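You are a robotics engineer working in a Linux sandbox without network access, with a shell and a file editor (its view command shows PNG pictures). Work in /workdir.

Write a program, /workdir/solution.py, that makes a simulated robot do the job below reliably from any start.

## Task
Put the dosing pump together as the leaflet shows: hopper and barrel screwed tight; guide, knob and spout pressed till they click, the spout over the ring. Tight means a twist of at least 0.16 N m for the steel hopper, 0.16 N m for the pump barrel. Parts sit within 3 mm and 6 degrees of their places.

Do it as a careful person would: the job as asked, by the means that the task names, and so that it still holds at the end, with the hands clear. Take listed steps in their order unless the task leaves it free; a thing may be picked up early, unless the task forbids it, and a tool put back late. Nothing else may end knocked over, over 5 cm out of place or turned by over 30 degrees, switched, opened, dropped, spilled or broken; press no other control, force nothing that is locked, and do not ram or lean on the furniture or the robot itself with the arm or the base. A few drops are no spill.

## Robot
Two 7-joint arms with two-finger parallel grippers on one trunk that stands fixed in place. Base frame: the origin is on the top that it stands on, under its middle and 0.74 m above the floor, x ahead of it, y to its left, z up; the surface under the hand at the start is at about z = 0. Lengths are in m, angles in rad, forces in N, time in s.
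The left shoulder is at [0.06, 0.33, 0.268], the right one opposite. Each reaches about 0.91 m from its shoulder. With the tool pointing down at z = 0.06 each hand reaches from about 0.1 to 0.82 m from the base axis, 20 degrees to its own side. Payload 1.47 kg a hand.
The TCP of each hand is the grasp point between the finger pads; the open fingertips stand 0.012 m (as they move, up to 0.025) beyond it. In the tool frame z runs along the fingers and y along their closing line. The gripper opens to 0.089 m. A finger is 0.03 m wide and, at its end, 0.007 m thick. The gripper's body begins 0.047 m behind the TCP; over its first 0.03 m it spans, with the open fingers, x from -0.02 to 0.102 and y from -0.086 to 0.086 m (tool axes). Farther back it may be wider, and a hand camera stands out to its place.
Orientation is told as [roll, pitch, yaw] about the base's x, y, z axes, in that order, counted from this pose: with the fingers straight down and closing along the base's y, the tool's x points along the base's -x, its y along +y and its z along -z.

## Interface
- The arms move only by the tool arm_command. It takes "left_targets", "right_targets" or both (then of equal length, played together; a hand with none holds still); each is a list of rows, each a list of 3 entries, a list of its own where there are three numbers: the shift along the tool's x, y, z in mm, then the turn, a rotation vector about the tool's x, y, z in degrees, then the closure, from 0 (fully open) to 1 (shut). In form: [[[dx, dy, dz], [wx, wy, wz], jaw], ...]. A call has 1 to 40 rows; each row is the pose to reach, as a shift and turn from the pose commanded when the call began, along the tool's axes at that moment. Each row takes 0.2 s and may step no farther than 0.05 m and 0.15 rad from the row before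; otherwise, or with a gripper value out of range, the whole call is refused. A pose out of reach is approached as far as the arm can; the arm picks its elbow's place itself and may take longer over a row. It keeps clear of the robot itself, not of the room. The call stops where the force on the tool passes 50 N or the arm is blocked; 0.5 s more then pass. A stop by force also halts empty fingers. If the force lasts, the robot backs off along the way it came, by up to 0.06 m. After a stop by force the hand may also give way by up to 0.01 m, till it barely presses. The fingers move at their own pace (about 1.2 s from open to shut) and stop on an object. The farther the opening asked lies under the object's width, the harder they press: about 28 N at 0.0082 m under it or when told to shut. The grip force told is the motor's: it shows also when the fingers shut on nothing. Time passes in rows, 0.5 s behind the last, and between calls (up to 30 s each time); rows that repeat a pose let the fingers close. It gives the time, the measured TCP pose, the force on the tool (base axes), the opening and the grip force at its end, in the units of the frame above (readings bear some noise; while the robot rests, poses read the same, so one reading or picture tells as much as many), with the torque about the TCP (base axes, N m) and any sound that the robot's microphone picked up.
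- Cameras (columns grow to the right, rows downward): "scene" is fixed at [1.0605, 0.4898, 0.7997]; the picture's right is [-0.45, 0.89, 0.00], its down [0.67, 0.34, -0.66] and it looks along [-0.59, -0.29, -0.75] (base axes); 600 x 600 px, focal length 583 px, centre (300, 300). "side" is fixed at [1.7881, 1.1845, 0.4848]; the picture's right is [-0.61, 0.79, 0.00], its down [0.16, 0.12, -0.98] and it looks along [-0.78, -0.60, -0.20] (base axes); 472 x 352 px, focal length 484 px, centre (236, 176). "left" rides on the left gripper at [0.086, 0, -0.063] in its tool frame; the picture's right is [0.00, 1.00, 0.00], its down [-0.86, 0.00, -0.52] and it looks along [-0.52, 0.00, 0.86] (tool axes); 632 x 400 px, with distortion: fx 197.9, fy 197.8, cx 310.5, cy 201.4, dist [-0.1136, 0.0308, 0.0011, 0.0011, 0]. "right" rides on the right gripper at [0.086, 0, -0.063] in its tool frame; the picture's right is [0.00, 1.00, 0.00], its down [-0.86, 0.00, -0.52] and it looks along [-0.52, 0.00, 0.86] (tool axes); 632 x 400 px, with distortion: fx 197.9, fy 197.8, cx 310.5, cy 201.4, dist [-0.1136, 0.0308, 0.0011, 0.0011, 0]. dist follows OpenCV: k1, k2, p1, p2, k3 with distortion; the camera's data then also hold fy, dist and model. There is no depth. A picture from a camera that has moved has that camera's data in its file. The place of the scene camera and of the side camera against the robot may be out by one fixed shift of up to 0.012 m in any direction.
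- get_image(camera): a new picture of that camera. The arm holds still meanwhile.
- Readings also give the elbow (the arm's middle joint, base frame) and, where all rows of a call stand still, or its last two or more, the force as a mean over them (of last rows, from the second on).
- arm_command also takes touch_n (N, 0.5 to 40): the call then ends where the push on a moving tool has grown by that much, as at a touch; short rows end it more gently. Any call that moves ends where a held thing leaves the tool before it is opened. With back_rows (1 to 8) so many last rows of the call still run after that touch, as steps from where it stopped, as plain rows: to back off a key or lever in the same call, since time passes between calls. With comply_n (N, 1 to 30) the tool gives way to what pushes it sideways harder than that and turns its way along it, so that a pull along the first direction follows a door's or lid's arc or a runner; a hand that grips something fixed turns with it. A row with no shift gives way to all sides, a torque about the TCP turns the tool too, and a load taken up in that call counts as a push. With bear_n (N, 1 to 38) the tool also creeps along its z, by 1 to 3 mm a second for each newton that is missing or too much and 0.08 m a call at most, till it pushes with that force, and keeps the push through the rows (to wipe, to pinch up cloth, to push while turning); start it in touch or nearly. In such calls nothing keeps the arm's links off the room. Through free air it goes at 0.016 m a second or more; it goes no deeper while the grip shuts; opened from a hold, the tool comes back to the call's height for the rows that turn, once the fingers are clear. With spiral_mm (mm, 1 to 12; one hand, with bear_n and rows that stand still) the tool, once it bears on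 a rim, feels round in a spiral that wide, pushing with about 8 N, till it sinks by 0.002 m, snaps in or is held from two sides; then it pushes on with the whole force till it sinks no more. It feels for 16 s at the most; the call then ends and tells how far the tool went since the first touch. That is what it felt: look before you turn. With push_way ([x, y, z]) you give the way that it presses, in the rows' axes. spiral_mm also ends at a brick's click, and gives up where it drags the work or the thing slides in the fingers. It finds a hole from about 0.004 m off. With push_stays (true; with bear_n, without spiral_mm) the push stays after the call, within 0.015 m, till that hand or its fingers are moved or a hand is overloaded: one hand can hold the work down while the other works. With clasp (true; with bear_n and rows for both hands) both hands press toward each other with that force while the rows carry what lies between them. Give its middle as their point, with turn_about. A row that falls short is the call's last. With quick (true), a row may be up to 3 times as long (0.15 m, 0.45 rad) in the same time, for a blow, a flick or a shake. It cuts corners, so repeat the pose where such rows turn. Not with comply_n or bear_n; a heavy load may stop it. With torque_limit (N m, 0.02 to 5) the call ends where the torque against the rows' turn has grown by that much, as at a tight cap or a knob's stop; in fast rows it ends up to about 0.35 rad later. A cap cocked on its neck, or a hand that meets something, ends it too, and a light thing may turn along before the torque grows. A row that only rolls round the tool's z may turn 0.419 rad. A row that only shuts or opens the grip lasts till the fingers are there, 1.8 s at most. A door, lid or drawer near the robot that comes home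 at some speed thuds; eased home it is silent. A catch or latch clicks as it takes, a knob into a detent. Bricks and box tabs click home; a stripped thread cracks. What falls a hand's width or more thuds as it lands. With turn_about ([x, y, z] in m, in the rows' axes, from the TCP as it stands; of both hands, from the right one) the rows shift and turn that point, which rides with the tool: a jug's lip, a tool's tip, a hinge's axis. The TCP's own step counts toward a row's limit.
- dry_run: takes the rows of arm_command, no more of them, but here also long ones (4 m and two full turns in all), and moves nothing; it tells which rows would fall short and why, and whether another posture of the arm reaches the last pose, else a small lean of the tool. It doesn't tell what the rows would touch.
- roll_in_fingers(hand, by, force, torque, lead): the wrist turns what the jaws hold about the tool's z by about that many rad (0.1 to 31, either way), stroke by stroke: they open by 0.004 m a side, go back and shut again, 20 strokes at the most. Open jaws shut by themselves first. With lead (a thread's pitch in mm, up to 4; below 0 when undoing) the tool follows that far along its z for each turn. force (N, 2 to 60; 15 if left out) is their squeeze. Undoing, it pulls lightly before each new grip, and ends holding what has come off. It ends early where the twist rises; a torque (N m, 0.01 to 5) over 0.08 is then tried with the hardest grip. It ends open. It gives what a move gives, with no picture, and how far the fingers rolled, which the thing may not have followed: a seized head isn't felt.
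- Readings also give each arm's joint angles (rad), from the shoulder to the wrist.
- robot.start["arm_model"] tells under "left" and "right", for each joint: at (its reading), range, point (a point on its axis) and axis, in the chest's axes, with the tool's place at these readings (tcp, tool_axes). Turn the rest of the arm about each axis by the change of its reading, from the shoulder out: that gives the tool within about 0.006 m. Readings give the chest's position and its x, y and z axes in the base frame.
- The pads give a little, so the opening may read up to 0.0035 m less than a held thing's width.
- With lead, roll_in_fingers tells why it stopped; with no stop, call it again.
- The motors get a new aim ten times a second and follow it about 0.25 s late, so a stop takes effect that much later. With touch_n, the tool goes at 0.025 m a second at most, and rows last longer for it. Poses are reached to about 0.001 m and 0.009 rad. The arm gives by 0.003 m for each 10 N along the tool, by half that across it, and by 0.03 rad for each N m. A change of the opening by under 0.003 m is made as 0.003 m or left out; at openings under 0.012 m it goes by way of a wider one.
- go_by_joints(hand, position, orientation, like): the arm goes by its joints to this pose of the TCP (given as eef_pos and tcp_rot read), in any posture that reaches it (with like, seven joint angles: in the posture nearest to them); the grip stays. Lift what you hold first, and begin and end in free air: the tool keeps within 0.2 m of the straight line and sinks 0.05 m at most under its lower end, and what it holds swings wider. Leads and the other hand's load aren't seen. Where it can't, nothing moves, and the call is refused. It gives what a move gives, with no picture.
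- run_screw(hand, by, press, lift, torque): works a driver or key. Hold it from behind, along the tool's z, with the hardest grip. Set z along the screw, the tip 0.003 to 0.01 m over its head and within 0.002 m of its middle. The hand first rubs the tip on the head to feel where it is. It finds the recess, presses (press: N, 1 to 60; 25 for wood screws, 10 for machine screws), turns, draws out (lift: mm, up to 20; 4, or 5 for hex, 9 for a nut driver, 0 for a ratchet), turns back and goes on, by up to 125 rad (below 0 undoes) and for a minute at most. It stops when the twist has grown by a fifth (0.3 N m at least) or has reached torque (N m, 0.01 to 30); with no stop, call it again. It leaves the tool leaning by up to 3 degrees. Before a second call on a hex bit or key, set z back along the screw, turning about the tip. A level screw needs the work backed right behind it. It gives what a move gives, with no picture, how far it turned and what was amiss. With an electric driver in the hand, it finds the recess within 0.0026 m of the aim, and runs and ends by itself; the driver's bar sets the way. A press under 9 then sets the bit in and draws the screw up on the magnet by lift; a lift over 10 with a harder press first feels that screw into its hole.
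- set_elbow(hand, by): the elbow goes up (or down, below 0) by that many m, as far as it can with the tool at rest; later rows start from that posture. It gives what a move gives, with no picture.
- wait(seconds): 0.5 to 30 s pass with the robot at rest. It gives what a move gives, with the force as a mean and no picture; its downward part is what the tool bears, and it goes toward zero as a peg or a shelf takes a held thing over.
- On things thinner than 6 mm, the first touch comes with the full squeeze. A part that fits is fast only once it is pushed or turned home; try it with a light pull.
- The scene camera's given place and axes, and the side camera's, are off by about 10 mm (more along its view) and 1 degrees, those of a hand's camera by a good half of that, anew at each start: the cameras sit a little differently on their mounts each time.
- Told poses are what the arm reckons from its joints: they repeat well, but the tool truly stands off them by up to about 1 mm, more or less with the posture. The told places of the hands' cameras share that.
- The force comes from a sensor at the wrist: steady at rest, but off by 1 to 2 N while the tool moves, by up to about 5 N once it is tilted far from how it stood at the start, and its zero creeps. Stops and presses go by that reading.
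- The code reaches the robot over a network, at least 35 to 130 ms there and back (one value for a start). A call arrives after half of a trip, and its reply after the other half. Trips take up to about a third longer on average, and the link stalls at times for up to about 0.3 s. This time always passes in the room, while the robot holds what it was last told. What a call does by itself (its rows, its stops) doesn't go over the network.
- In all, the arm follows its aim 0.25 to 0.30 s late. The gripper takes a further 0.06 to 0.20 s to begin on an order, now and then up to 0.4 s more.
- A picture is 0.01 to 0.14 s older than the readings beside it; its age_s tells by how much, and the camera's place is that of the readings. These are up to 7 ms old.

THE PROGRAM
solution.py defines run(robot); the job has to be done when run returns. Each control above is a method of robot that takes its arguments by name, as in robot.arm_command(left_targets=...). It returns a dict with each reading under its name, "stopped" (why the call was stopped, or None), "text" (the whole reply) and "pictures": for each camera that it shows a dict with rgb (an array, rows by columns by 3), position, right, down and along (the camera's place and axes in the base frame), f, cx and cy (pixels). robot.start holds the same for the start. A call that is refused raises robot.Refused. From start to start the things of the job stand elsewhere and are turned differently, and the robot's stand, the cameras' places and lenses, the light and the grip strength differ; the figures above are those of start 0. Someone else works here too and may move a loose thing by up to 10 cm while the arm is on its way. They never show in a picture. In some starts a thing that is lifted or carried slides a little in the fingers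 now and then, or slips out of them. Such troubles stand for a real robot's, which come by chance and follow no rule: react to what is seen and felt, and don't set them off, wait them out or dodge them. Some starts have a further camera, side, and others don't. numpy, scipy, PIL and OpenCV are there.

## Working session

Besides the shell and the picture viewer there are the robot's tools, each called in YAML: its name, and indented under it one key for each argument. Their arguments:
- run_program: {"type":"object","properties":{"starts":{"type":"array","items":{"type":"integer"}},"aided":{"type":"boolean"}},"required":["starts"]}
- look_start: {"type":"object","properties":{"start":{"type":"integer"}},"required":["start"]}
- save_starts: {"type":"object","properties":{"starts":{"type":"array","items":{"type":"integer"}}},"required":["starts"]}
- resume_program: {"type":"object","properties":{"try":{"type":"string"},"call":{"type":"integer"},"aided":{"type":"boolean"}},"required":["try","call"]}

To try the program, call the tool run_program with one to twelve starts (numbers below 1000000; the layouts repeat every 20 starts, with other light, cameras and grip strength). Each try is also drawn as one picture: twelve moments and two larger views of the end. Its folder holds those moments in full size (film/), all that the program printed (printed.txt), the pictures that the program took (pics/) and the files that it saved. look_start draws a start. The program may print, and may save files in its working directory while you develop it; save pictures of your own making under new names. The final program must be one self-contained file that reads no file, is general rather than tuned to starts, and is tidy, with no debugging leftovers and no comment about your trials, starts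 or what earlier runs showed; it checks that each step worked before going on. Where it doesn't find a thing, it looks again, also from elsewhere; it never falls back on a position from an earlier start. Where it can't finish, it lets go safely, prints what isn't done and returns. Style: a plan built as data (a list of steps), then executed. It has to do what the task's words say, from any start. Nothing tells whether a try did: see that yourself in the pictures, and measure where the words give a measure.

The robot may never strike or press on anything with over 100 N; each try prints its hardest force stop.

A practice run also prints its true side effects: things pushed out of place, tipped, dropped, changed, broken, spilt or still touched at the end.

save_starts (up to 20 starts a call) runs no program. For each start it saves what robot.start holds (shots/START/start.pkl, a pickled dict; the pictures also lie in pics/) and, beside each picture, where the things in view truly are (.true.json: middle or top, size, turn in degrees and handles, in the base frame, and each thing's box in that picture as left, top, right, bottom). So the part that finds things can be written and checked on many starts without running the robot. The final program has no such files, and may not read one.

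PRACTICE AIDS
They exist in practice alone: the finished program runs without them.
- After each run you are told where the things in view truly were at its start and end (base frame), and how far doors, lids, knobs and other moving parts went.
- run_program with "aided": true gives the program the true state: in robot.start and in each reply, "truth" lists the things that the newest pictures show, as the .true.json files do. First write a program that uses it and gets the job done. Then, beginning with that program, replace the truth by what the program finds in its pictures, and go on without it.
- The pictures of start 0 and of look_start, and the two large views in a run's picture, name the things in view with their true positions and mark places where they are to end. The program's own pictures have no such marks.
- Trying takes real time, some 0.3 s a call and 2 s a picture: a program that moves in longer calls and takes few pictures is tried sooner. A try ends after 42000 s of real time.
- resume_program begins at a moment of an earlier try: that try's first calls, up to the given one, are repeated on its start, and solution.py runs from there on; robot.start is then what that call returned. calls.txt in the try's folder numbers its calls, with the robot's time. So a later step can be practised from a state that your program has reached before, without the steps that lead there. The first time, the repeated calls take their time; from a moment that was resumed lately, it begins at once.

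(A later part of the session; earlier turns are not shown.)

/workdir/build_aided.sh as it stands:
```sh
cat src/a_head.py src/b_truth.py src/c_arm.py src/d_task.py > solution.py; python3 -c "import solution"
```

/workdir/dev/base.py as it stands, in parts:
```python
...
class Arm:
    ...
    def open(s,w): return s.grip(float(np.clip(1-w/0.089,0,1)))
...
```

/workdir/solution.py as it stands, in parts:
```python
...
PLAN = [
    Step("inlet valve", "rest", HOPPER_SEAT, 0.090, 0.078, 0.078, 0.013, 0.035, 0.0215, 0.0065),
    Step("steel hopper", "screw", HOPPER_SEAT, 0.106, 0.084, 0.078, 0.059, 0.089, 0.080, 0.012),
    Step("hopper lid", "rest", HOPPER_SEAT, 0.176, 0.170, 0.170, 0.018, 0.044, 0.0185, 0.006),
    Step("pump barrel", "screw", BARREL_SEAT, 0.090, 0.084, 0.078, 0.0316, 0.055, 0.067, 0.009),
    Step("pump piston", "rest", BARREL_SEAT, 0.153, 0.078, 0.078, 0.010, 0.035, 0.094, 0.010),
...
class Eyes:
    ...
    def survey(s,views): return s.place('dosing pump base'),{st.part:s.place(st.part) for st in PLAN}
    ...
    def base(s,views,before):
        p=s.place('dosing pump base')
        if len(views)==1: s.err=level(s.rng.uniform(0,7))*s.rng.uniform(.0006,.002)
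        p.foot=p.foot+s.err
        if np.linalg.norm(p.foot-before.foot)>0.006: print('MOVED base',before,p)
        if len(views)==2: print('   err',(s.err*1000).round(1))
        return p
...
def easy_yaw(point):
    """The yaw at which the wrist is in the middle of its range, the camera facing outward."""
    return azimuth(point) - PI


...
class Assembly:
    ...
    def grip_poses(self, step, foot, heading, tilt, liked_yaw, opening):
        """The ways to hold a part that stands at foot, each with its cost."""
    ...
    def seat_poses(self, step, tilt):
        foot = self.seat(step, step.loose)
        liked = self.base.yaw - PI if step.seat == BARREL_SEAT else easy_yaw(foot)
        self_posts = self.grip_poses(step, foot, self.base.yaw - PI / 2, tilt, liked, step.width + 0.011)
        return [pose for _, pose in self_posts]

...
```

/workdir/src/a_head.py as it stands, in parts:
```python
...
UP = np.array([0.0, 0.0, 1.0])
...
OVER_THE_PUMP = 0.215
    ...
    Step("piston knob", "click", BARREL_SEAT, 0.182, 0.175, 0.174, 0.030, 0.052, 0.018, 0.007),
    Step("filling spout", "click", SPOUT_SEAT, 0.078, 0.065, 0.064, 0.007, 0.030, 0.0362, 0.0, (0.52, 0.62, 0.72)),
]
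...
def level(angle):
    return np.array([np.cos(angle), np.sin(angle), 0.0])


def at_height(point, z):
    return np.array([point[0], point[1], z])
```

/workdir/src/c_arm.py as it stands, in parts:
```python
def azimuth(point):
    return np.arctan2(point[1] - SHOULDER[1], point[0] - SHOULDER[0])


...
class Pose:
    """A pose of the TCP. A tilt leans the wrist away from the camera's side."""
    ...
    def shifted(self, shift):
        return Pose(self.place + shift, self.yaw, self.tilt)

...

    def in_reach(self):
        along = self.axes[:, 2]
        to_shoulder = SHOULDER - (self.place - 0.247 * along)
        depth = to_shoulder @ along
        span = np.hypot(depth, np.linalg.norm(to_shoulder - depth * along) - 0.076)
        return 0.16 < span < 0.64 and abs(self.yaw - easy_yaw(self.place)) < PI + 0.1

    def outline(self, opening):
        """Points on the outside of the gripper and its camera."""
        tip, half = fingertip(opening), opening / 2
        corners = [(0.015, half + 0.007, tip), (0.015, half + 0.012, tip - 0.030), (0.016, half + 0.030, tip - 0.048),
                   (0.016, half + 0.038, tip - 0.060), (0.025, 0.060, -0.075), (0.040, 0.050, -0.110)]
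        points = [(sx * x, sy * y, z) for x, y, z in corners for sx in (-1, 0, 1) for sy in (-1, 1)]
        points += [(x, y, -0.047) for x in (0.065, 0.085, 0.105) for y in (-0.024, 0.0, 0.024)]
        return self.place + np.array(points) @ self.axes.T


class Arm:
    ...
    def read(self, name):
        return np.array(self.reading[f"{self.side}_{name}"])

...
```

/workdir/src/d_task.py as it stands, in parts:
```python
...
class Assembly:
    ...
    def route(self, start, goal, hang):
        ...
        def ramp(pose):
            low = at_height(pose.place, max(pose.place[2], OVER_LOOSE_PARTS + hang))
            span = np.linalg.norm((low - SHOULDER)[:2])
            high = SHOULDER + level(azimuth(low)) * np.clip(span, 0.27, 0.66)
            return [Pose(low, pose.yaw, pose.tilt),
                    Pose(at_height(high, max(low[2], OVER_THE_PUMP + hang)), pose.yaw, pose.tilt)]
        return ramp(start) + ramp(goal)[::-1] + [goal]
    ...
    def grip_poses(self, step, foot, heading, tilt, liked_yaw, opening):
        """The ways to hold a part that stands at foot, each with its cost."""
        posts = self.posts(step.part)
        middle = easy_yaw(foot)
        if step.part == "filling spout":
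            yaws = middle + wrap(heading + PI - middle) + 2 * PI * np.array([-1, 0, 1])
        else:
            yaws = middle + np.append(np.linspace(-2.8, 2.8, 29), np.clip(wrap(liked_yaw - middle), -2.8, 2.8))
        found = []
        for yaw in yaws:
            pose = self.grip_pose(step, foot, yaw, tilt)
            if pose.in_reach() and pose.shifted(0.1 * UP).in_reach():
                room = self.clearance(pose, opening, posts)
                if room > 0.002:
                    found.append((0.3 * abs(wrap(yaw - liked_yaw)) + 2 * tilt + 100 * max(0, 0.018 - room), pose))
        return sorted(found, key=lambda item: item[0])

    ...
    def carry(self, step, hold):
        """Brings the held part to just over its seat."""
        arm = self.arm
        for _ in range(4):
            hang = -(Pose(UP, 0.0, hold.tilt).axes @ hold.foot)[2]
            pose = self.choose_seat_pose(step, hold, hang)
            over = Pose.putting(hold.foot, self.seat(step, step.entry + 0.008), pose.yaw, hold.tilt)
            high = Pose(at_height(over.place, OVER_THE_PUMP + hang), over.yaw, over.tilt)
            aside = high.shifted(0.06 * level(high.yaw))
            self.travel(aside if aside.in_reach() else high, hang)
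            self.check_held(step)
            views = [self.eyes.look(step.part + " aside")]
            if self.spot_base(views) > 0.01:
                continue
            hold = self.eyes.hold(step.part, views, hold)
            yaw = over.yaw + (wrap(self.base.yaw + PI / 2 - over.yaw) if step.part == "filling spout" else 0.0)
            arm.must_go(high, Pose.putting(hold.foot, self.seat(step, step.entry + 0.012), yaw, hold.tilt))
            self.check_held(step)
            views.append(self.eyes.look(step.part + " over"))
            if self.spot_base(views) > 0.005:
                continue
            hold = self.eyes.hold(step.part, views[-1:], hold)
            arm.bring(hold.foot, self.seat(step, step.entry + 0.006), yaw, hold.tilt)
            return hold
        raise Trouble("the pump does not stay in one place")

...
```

View /workdir/view/surv.png

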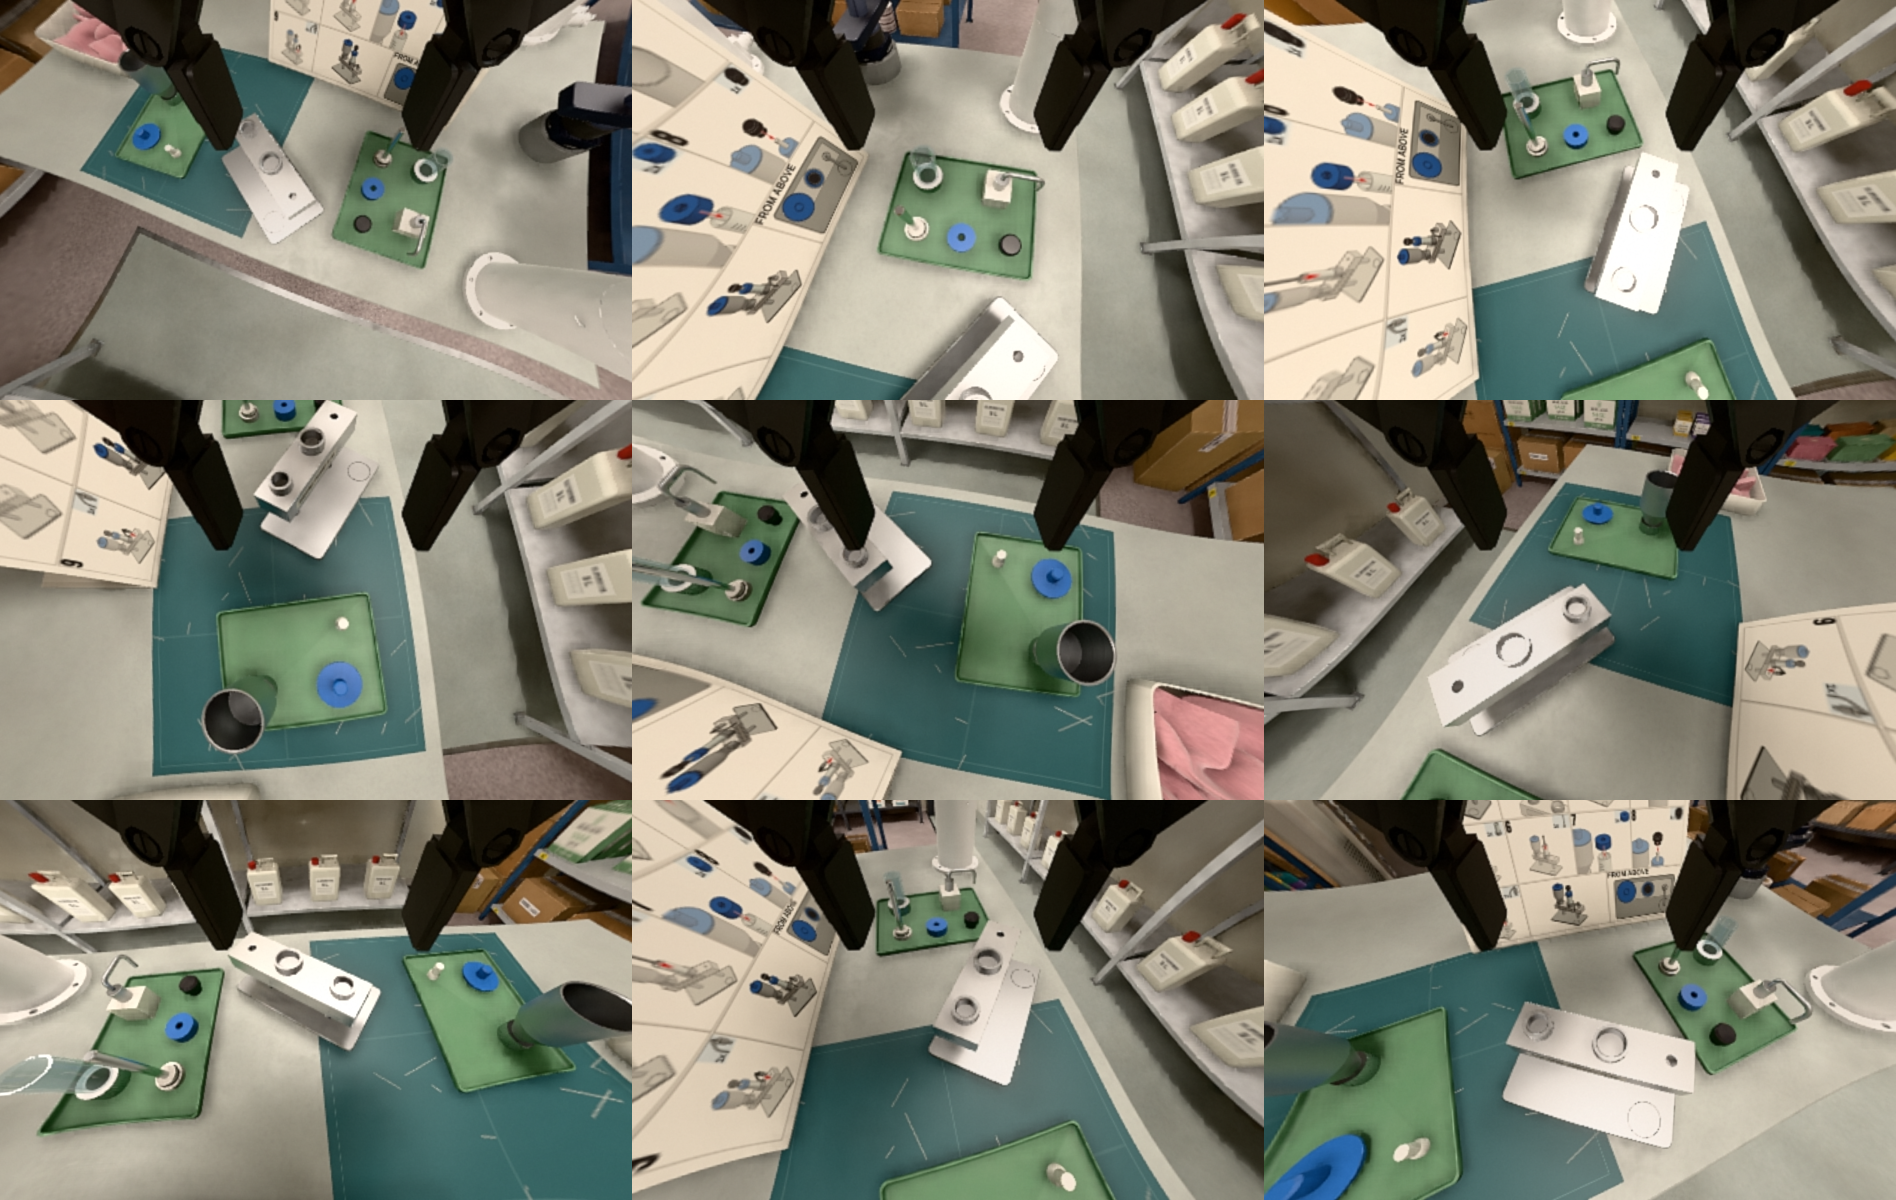

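```bash
cd /workdir; cat > dev/t1.py <<'E'
import sys,pickle,json,glob,numpy as np
sys.path.insert(0,'.')
from solution import *
np.set_printoptions(precision=3,suppress=True)
for n in range(20):
    if n==9: continue
    T={}
    for f in glob.glob(f'shots/{n}/**/*.true.json',recursive=True):
        t=json.load(open(f)); t=t['things'] if isinstance(t,dict) else t
        for x in t: T[x['name']]=x
    e=Eyes.__new__(Eyes); e.T=T
    j=Assembly(None)
    try: j.base,j.places=e.survey(None)
    except KeyError as k: print(n,'missing',k); continue
    j.fitted=PLAN[:-1]; st=PLAN[-1]; pl=j.places[st.part]
    out=[]
    for tilt in st.tilts:
        out.append((tilt,[round(p.yaw-easy_yaw(p.place),2) for p in j.seat_poses(st,tilt)],[round(p.yaw-easy_yaw(p.place),2) for _,p in j.grip_poses(st,pl.foot,pl.yaw,tilt,0,st.opening)]))
    print(n,round(np.degrees(j.base.yaw)),pl.foot,round(np.degrees(pl.yaw)),out)
E
python3 dev/t1.py | sed 's/np.float64//g'; tail -15 runs/015_start6/printed.txt | cut -c1-250
```

```text
0 13 [0.25  0.275 0.024] 90 [(0.52, [], [(1.91)]), (0.62, [(-1.14)], [(1.92)]), (0.72, [(-1.14)], [(1.93)])]
1 -104 [0.25  0.275 0.024] 90 [(0.52, [], [(1.91)]), (0.62, [(-2.97)], [(1.92)]), (0.72, [(-2.97)], [(1.93)])]
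2 144 [0.25  0.275 0.024] 90 [(0.52, [], [(1.91)]), (0.62, [(1.03)], [(1.92)]), (0.72, [(1.04)], [(1.93)])]
3 80 [0.25  0.275 0.024] -270 [(0.52, [], [(1.91)]), (0.62, [(-0.18)], [(1.92)]), (0.72, [(-0.18)], [(1.93)])]
4 114 [0.25  0.275 0.024] 90 [(0.52, [], [(1.91)]), (0.62, [(0.57)], [(1.92)]), (0.72, [(0.58)], [(1.93)])]
5 -111 [0.249 0.258 0.024] -267 [(0.52, [], [(2.04)]), (0.62, [(3.13), (-3.15)], [(2.05)]), (0.72, [(-3.15), (3.13)], [(2.06)])]
6 -102 [0.244 0.255 0.024] -262 [(0.52, [], [(2.15)]), (0.62, [], [(2.16)]), (0.72, [], [(2.16)])]
7 116 [0.258 0.274 0.024] 89 [(0.52, [], [(1.89)]), (0.62, [(0.63)], [(1.9)]), (0.72, [(0.63)], [(1.9)])]
8 4 [0.2   0.275 0.024] -270 [(0.52, [], [(2.02)]), (0.62, [(-1.31)], [(2.03)]), (0.72, [(-1.31)], [(2.04)])]
10 64 [0.25  0.256 0.024] -266 [(0.52, [], [(2.07)]), (0.62, [(-0.45)], [(2.07)]), (0.72, [(-0.45)], [(2.08)])]
11 -69 [0.246 0.262 0.024] -265 [(0.52, [], [(2.06)]), (0.62, [], [(2.07)]), (0.72, [], [(2.08)])]
12 -53 [0.25  0.275 0.024] -270 [(0.52, [], [(1.91)]), (0.62, [(-2.2)], [(1.92)]), (0.72, [(-2.21)], [(1.93)])]
13 -22 [0.261 0.27  0.024] -267 [(0.52, [], [(1.97)]), (0.62, [(-1.77)], [(1.98)]), (0.72, [(-1.77)], [(1.98)])]
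14 -59 [0.246 0.263 0.024] -265 [(0.52, [], [(2.06)]), (0.62, [(-2.28)], [(2.07)]), (0.72, [(-2.28)], [(2.08)])]
15 55 [0.25  0.275 0.024] -270 [(0.52, [], [(1.91)]), (0.62, [(-0.59)], [(1.92)]), (0.72, [(-0.59)], [(1.93)])]
16 86 [0.25  0.275 0.024] 90 [(0.52, [], [(1.91)]), (0.62, [(0.12)], [(1.92)]), (0.72, [(0.12)], [(1.93)])]
17 87 [0.25  0.275 0.024] -270 [(0.52, [], [(1.91)]), (0.62, [(-0.01)], [(1.92)]), (0.72, [(-0.01)], [(1.93)])]
18 91 [0.25  0.275 0.024] 90 [(0.52, [], [(1.91)]), (0.62, [(0.23)], [(1.92)]), (0.72, [(0.23)], [(1.93)])]
19 67 [0.25  0.275 0.024] 90 [(0.52, [], [(1.91)]), (0.62, [(-0.26)], [(1.92)]), (0.72, [(-0.27)], [(1.93)])]
  press 18 t 523.5 p [0.5773, 0.2135, 0.2236] y-4.94 t-0.00 F [-2.3, 0.0, 18.6] T [0.06, 0.16, -0.02] w 0.0 q [0.1, 0.2, 0.2, 1.8, -0.0, 1.1, -1.6]   
        true [0.579, 0.212, 0.187] 93.0 0 [0.175, 0.199] base [0.56, 0.225] -103.0
  press 25 t 525.3 p [0.577, 0.2134, 0.2232] y-4.94 t-0.00 F [-1.4, -0.2, 24.3] T [0.01, 0.09, -0.02] w 0.0 q [0.1, 0.2, 0.2, 1.8, -0.0, 1.1, -1.6]   
        true [0.578, 0.213, 0.187] 93.0 1 [0.175, 0.199] base [0.56, 0.225] -103.0
  press 31 t 527.1 p [0.5766, 0.2139, 0.2222] y-4.94 t0.00 F [-1.3, -0.3, 30.9] T [0.06, 0.08, 0.0] w 0.0 q [0.1, 0.2, 0.2, 1.8, -0.0, 1.1, -1.6]   ['heard: snap']
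        true [0.578, 0.213, 0.186] 93.0 0 [0.174, 0.198] base [0.56, 0.225] -103.0
  piston knob fitted t 530.3 p [0.5763, 0.2137, 0.261] y-4.94 t-0.00 F [-0.1, -0.4, 0.3] T [0.07, 0.0, -0.01] w 0.072 q [0.1, 0.2, 0.2, 1.7, -0.0, 1.3, -1.5]   
        true [0.578, 0.213, 0.186] 92.0 0 [0.174, 0.198] base [0.56, 0.225] -103.0
== filling spout
TROUBLE the hand cannot get at it
  trouble t 530.3 p [0.5763, 0.2137, 0.261] y-4.94 t-0.00 F [-0.1, -0.4, 0.3] T [0.07, 0.0, -0.01] w 0.072 q [0.1, 0.2, 0.2, 1.7, -0.0, 1.3, -1.5]   
        true [0.241, 0.278, 0.052] -172.0 1 [0.024, 0.08] base [0.56, 0.225] -103.0
  trouble t 531.4 p [0.5763, 0.2136, 0.261] y-4.94 t-0.00 F [-0.1, -0.2, 0.6] T [0.04, -0.01, -0.01] w 0.072 q [0.1, 0.2, 0.2, 1.7, -0.0, 1.3, -1.5]   
        true [0.241, 0.278, 0.052] -172.0 1 [0.024, 0.08] base [0.56, 0.225] -103.0
  trouble t 531.4 p [0.5763, 0.2136, 0.261] y-4.94 t-0.00 F [-0.1, -0.2, 0.6] T [0.04, -0.01, -0.01] w 0.072 q [0.1, 0.2, 0.2, 1.7, -0.0, 1.3, -1.5]   
```

```bash
cd /workdir; python3 - <<'E'
import re
p='src/c_arm.py'; s=open(p).read()
s=s.replace('''    def outline(self, opening):''','''    def drawn_in(self):
        """The nearest pose on the level line through the shoulder that the arm reaches with ease."""
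        outward = level(azimuth(self.place))
        shifts = sorted(np.arange(-0.2, 0.15, 0.005), key=abs)
        return next((pose for pose in (self.shifted(s * outward) for s in shifts) if pose.in_reach(0.015)), self)

    def outline(self, opening):''')
s=s.replace('def in_reach(self):','def in_reach(self, spare=0.0):').replace('return 0.16 < span < 0.64 and','return 0.16 + spare < span < 0.64 - spare and')
open(p,'w').write(s)
p='src/d_task.py'; s=open(p).read()
s=s.replace('''            return [Pose(low, pose.yaw, pose.tilt),
                    Pose(at_height(high, max(low[2], OVER_THE_PUMP + hang)), pose.yaw, pose.tilt)]''','''            return [Pose(low, pose.yaw, pose.tilt),
                    Pose(at_height(high, max(low[2], OVER_THE_PUMP + hang)), pose.yaw, pose.tilt).drawn_in()]''')
s=s.replace('pose.shifted(0.1 * UP).in_reach():','pose.shifted(0.06 * UP).in_reach():')
s=s.replace('high = Pose(at_height(over.place, OVER_THE_PUMP + hang), over.yaw, over.tilt)','high = Pose(at_height(over.place, OVER_THE_PUMP + hang), over.yaw, over.tilt).drawn_in()')
s=s.replace('(0.52, 0.62, 0.72)','(0.62, 0.72)')
open(p,'w').write(s)
p='src/a_head.py'; s=open(p).read()
s=s.replace('(0.52, 0.62, 0.72)','(0.62, 0.72)')
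open(p,'w').write(s)
E
sh build_aided.sh; python3 dev/t1.py | sed 's/np.float64//g' | grep -E '^(6|11) '; df -h /workdir | tail -1; du -sh runs
```

```text
6 -102 [0.244 0.255 0.024] -262 [(0.62, [], [(2.16)]), (0.72, [], [(2.16)])]
11 -69 [0.246 0.262 0.024] -265 [(0.62, [], [(2.07)]), (0.72, [], [(2.08)])]
/dev/vda        252G  2.2G   79G   3% /
740M	runs
```

run_program:
  starts: [6,11,10,12,13,14,15,16,17,18,19,1]
  aided: true

```text
start 6: the program ran to its end; ended at 507 s after 306 calls; force stops 0; side effects: none; picture: runs/016_start6/film.png
truly, at the start (base frame, m): dosing pump base middle [0.561, 0.224, 0.045], turned -102.0 degrees; inlet valve middle [0.694, 0.313, 0.018], turned -179.0 degrees; pump piston middle [0.334, 0.162, 0.056], turned -172.0 degrees; hopper lid middle [0.774, 0.3, 0.018], turned -179.0 degrees; steel hopper middle [0.771, 0.195, 0.053], turned -179.0 degrees; pump barrel middle [0.254, 0.151, 0.042], turned -172.0 degrees; rod guide middle [0.326, 0.227, 0.012], turned -172.0 degrees; piston knob middle [0.317, 0.293, 0.016], turned -172.0 degrees; filling spout middle [0.241, 0.278, 0.052], turned -172.0 degrees; dosing pump leaflet middle [0.464, -0.112, 0.133], turned -176.0 degrees; washed pump tray middle [0.286, 0.216, 0.02], turned -172.0 degrees
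truly, at the end (base frame, m): dosing pump base middle [0.563, 0.225, 0.045], turned -104.0 degrees; inlet valve middle [0.596, 0.28, 0.092], turned -179.0 degrees; pump piston middle [0.581, 0.213, 0.13], turned 131.0 degrees; hopper lid middle [0.596, 0.28, 0.183], turned 178.0 degrees; steel hopper middle [0.597, 0.281, 0.127], turned -166.0 degrees; pump barrel middle [0.58, 0.213, 0.116], turned 135.0 degrees; rod guide middle [0.58, 0.213, 0.152], turned 127.0 degrees; piston knob middle [0.581, 0.213, 0.186], turned 93.0 degrees; filling spout middle [0.241, 0.278, 0.052], turned -172.0 degrees; washed hopper tray middle [0.74, 0.249, 0.006], turned -179.0 degrees; dosing pump leaflet middle [0.464, -0.112, 0.133], turned -176.0 degrees; washed pump tray middle [0.286, 0.216, 0.02], turned -172.0 degrees
   true [0.58, 0.212, 0.187] 92.0 1 [0.175, 0.2] base [0.563, 0.225] -104.0
  let go t 489.3 p [0.5797, 0.2128, 0.2114] y-4.96 t-0.00 F [0.0, -0.4, 0.6] T [0.08, 0.02, -0.01] w 0.0405 q [0.3, 0.2, -0.1, 1.8, 0.0, 1.1, -1.6]   
        true [0.58, 0.212, 0.187] 92.0 0 [0.175, 0.199] base [0.563, 0.225] -104.0
  tip t 495.1 p [0.58, 0.2124, 0.2239] y-4.96 t-0.00 F [0.3, -0.3, 1.1] T [0.04, 0.03, -0.01] w 0.0 q [0.3, 0.2, -0.1, 1.8, 0.0, 1.1, -1.6] [0.5799 0.2125 0.1996] 1 (left hand): the force on the tool changed by as much as was asked; the c 
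        true [0.581, 0.212, 0.187] 92.0 0 [0.175, 0.199] base [0.563, 0.225] -104.0
  press 10 t 496.9 p [0.5805, 0.2124, 0.2237] y-4.96 t-0.00 F [-1.4, -0.1, 9.0] T [0.05, 0.09, -0.01] w 0.0 q [0.3, 0.2, -0.1, 1.8, 0.0, 1.1, -1.6]   
        true [0.581, 0.212, 0.187] 92.0 0 [0.175, 0.199] base [0.563, 0.225] -104.0
  press 18 t 498.6 p [0.5802, 0.2123, 0.2235] y-4.96 t-0.00 F [-1.7, 0.3, 17.4] T [0.07, 0.06, 0.0] w 0.0 q [0.3, 0.2, -0.1, 1.8, 0.0, 1.1, -1.6]   
        true [0.581, 0.212, 0.187] 92.0 0 [0.175, 0.199] base [0.563, 0.225] -104.0
  press 25 t 500.4 p [0.5801, 0.2123, 0.2233] y-4.96 t-0.01 F [-2.3, 0.1, 25.3] T [0.11, 0.06, 0.0] w 0.0 q [0.3, 0.2, -0.1, 1.8, 0.0, 1.1, -1.6]   
        true [0.581, 0.212, 0.187] 92.0 0 [0.175, 0.199] base [0.563, 0.225] -104.0
  press 31 t 502.2 p [0.5798, 0.2123, 0.2223] y-4.96 t-0.00 F [-1.8, 0.3, 30.5] T [0.13, 0.1, -0.01] w 0.0 q [0.3, 0.2, -0.1, 1.8, 0.0, 1.1, -1.6]   ['heard: snap']
        true [0.581, 0.212, 0.186] 92.0 0 [0.174, 0.198] base [0.563, 0.225] -104.0
  piston knob fitted t 505.4 p [0.5797, 0.2125, 0.2602] y-4.96 t0.00 F [0.2, -0.4, 0.5] T [0.08, 0.03, -0.02] w 0.072 q [0.3, 0.2, -0.0, 1.7, 0.0, 1.3, -1.6]   
        true [0.581, 0.213, 0.186] 93.0 0 [0.174, 0.198] base [0.563, 0.225] -104.0
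== filling spout
TROUBLE the hand cannot get at it
  trouble t 505.4 p [0.5797, 0.2125, 0.2602] y-4.96 t0.00 F [0.2, -0.4, 0.5] T [0.08, 0.03, -0.02] w 0.072 q [0.3, 0.2, -0.0, 1.7, 0.0, 1.3, -1.6]   
        true [0.241, 0.278, 0.052] -172.0 1 [0.024, 0.08] base [0.563, 0.225] -104.0
  trouble t 506.6 p [0.5797, 0.2125, 0.2602] y-4.96 t0.00 F [0.1, -0.3, 0.4] T [0.07, 0.02, -0.02] w 0.072 q [0.3, 0.2, -0.0, 1.7, 0.0, 1.3, -1.6]   
        true [0.241, 0.278, 0.052] -172.0 1 [0.024, 0.08] base [0.563, 0.225] -104.0
  trouble t 506.6 p [0.5797, 0.2125, 0.2602] y-4.96 t0.00 F [0.1, -0.3, 0.4] T [0.07, 0.02, -0.02] w 0.072 q [0.3, 0.2, -0.0, 1.7, 0.0, 1.3, -1.6]

start 11: the program ran to its end; ended at 472 s after 299 calls; force stops 0; side effects: none; picture: runs/016_start11/film.png
truly, at the start (base frame, m): dosing pump base middle [0.549, 0.169, 0.045], turned -69.0 degrees; inlet valve middle [0.718, 0.289, 0.018], turned -176.0 degrees; pump piston middle [0.33, 0.164, 0.056], turned -175.0 degrees; hopper lid middle [0.799, 0.279, 0.018], turned -176.0 degrees; steel hopper middle [0.8, 0.174, 0.053], turned -176.0 degrees; pump barrel middle [0.25, 0.157, 0.042], turned -175.0 degrees; rod guide middle [0.326, 0.229, 0.012], turned -175.0 degrees; piston knob middle [0.32, 0.296, 0.016], turned -175.0 degrees; filling spout middle [0.244, 0.285, 0.052], turned -175.0 degrees; dosing pump leaflet middle [0.583, -0.085, 0.133], turned 176.0 degrees; washed pump tray middle [0.285, 0.221, 0.02], turned -175.0 degrees
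truly, at the end (base frame, m): dosing pump base middle [0.55, 0.173, 0.045], turned -66.0 degrees; inlet valve middle [0.543, 0.238, 0.092], turned -180.0 degrees; pump piston middle [0.571, 0.174, 0.13], turned 171.0 degrees; hopper lid middle [0.544, 0.238, 0.183], turned 177.0 degrees; steel hopper middle [0.543, 0.238, 0.127], turned -164.0 degrees; pump barrel middle [0.571, 0.174, 0.116], turned 170.0 degrees; rod guide middle [0.571, 0.174, 0.152], turned 160.0 degrees; piston knob middle [0.571, 0.174, 0.186], turned 126.0 degrees; filling spout middle [0.244, 0.285, 0.052], turned -175.0 degrees; dosing pump leaflet middle [0.583, -0.085, 0.133], turned 176.0 degrees; washed hopper tray middle [0.767, 0.227, 0.006], turned -176.0 degrees; washed pump tray middle [0.285, 0.221, 0.02], turned -175.0 degrees
wered t 455.1 p [0.5715, 0.1751, 0.2103] y-4.29 t-0.00 F [-0.5, -0.4, 0.9] T [0.03, -0.06, 0.0] w 0.0295 q [0.4, 0.2, -0.1, 1.8, 0.0, 1.1, -0.9] [0.5716 0.175  0.1752] 1 (left hand): the force on the tool changed by as much as was asked; the c 
        true [0.572, 0.174, 0.187] 126.0 0 [0.175, 0.199] base [0.55, 0.173] -66.0
  let go t 456.1 p [0.5715, 0.1751, 0.2102] y-4.29 t-0.00 F [-0.5, -0.2, 0.4] T [0.04, -0.08, 0.0] w 0.0413 q [0.4, 0.2, -0.1, 1.8, 0.0, 1.1, -0.9]   
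        true [0.572, 0.174, 0.187] 126.0 0 [0.175, 0.199] base [0.55, 0.173] -66.0
  tip t 462.7 p [0.5718, 0.1754, 0.2238] y-4.29 t0.00 F [-0.4, 0.0, 1.5] T [0.03, -0.05, 0.01] w 0.0 q [0.4, 0.2, -0.1, 1.8, 0.0, 1.1, -0.9] [0.5717 0.1753 0.1995] 1 (left hand): the force on the tool changed by as much as was asked; the c 
        true [0.572, 0.174, 0.187] 126.0 0 [0.175, 0.199] base [0.55, 0.173] -66.0
  press 10 t 464.5 p [0.5723, 0.1751, 0.2236] y-4.29 t0.01 F [-2.1, 0.6, 10.4] T [0.07, 0.05, 0.0] w 0.0 q [0.4, 0.2, -0.1, 1.8, 0.0, 1.1, -0.9]   
        true [0.572, 0.174, 0.187] 126.0 0 [0.175, 0.199] base [0.55, 0.173] -66.0
  press 18 t 466.3 p [0.5722, 0.175, 0.2234] y-4.29 t0.00 F [-1.9, 0.1, 17.6] T [0.01, 0.04, 0.0] w 0.0 q [0.4, 0.2, -0.1, 1.8, 0.0, 1.1, -0.9]   
        true [0.572, 0.174, 0.187] 126.0 0 [0.175, 0.199] base [0.55, 0.173] -66.0
  press 25 t 468.1 p [0.5715, 0.1753, 0.2225] y-4.29 t0.01 F [-2.5, 1.0, 24.3] T [0.11, 0.12, 0.0] w 0.0 q [0.4, 0.2, -0.1, 1.8, 0.0, 1.1, -0.9]   ['heard: snap']
        true [0.572, 0.174, 0.186] 126.0 0 [0.174, 0.198] base [0.55, 0.173] -66.0
  piston knob fitted t 471.0 p [0.572, 0.175, 0.2614] y-4.29 t-0.01 F [-0.1, 0.0, 0.2] T [0.01, -0.02, 0.0] w 0.072 q [0.4, 0.2, -0.1, 1.7, 0.0, 1.3, -0.9]   
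        true [0.571, 0.174, 0.186] 126.0 0 [0.174, 0.198] base [0.55, 0.173] -66.0
== filling spout
TROUBLE the hand cannot get at it
  trouble t 471.0 p [0.572, 0.175, 0.2614] y-4.29 t-0.01 F [-0.1, 0.0, 0.2] T [0.01, -0.02, 0.0] w 0.072 q [0.4, 0.2, -0.1, 1.7, 0.0, 1.3, -0.9]   
        true [0.244, 0.285, 0.052] -175.0 1 [0.024, 0.08] base [0.55, 0.173] -66.0
  trouble t 472.2 p [0.572, 0.175, 0.2614] y-4.29 t-0.01 F [-0.2, -0.1, 0.3] T [0.01, -0.03, 0.01] w 0.072 q [0.4, 0.2, -0.1, 1.7, 0.0, 1.3, -0.9]   
        true [0.244, 0.285, 0.052] -175.0 1 [0.024, 0.08] base [0.55, 0.173] -66.0
  trouble t 472.2 p [0.572, 0.175, 0.2614] y-4.29 t-0.01 F [-0.2, -0.1, 0.3] T [0.01, -0.03, 0.01] w 0.072 q [0.4, 0.2, -0.1, 1.7, 0.0, 1.3, -0.9]

start 10: the program ran to its end; ended at 498 s after 322 calls; force stops 0; side effects: none; picture: runs/016_start10/film.png
truly, at the start (base frame, m): dosing pump base middle [0.515, 0.254, 0.045], turned 64.0 degrees; inlet valve middle [0.745, 0.34, 0.018], turned 177.0 degrees; pump piston middle [0.332, 0.156, 0.056], turned -176.0 degrees; hopper lid middle [0.824, 0.32, 0.018], turned 177.0 degrees; steel hopper middle [0.812, 0.215, 0.053], turned 177.0 degrees; pump barrel middle [0.252, 0.15, 0.042], turned -176.0 degrees; rod guide middle [0.329, 0.221, 0.012], turned -176.0 degrees; piston knob middle [0.324, 0.288, 0.016], turned -176.0 degrees; filling spout middle [0.248, 0.279, 0.052], turned -176.0 degrees; dosing pump leaflet middle [0.555, -0.049, 0.133], turned -177.0 degrees; washed pump tray middle [0.288, 0.213, 0.02], turned -176.0 degrees
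truly, at the end (base frame, m): dosing pump base middle [0.515, 0.254, 0.045], turned 64.0 degrees; inlet valve middle [0.47, 0.208, 0.092], turned 158.0 degrees; pump piston middle [0.501, 0.27, 0.13], turned -84.0 degrees; hopper lid middle [0.47, 0.207, 0.183], turned 160.0 degrees; steel hopper middle [0.47, 0.207, 0.127], turned 177.0 degrees; pump barrel middle [0.501, 0.27, 0.116], turned -59.0 degrees; rod guide middle [0.501, 0.27, 0.152], turned -69.0 degrees; piston knob middle [0.501, 0.27, 0.186], turned -104.0 degrees; filling spout middle [0.547, 0.312, 0.091], turned 63.0 degrees; washed pump tray middle [0.288, 0.213, 0.02], turned -176.0 degrees; washed hopper tray middle [0.786, 0.272, 0.006], turned 177.0 degrees; dosing pump leaflet middle [0.555, -0.049, 0.133], turned -177.0 degrees
.5] T [-0.03, 0.16, 0.0] w 0.0 q [-0.1, -0.1, 0.3, 2.2, 0.0, 1.1, 1.2]   ['heard: snap']
        true [0.502, 0.27, 0.186] -104.0 0 [0.174, 0.198] base [0.515, 0.254] 64.0
  piston knob fitted t 463.4 p [0.5023, 0.2696, 0.2632] y-2.03 t-0.01 F [0.1, -0.1, 0.1] T [0.0, 0.02, 0.0] w 0.0725 q [-0.1, -0.1, 0.2, 2.0, 0.0, 1.2, 1.2]   
        true [0.501, 0.27, 0.186] -104.0 0 [0.174, 0.198] base [0.515, 0.254] 64.0
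== filling spout
  filling spout above t 466.8 p [0.2516, 0.2227, 0.1505] y-1.50 t0.62 F [-1.8, -1.1, 0.8] T [0.06, -0.23, -0.16] w 0.0304 q [0.0, -0.5, 0.8, 2.7, -0.1, 1.3, 2.4]   
  filling spout near t 468.0 p [0.2513, 0.2415, 0.1284] y-1.50 t0.62 F [-1.8, -1.0, 0.3] T [0.08, -0.24, -0.17] w 0.0304 q [0.0, -0.5, 0.8, 2.7, -0.1, 1.2, 2.4]   
  filling spout gripped t 474.5 p [0.2505, 0.2416, 0.0879] y-1.50 t0.62 F [-1.7, -1.0, 0.5] T [0.09, -0.24, -0.17] w 0.0065 q [-0.1, -0.4, 0.9, 2.8, -0.1, 1.1, 2.5]   
  filling spout aside t 482.1 p [0.4616, 0.3558, 0.278] y-3.60 t0.62 F [1.7, 0.1, -0.5] T [0.01, 0.19, -0.06] w 0.0065 q [0.7, -0.9, -0.8, 2.6, -0.5, 0.6, -0.2]   
   hold filling spout [-0.0253  0.      0.0604] [-0.0257 -0.0005  0.0602] 1
  filling spout over t 484.1 p [0.5147, 0.329, 0.1535] y-3.60 t0.62 F [1.8, -0.2, -0.6] T [0.01, 0.21, -0.05] w 0.0065 q [1.2, -0.4, -1.3, 2.7, -0.4, 0.1, -0.3]   
   err [1.4 0.3 0. ]
   hold filling spout [-0.0253  0.      0.0604] [-0.0255 -0.0003  0.0598] 1
  lowered t 491.2 p [0.5144, 0.3289, 0.1278] y-3.60 t0.62 F [2.2, -0.4, -0.1] T [-0.09, 0.07, -0.07] w 0.0065 q [1.3, -0.4, -1.5, 2.7, -0.4, -0.0, -0.4] [0.5276 0.3224 0.064 ] 1 (left hand): the force on the tool changed by as much as was asked; the c 
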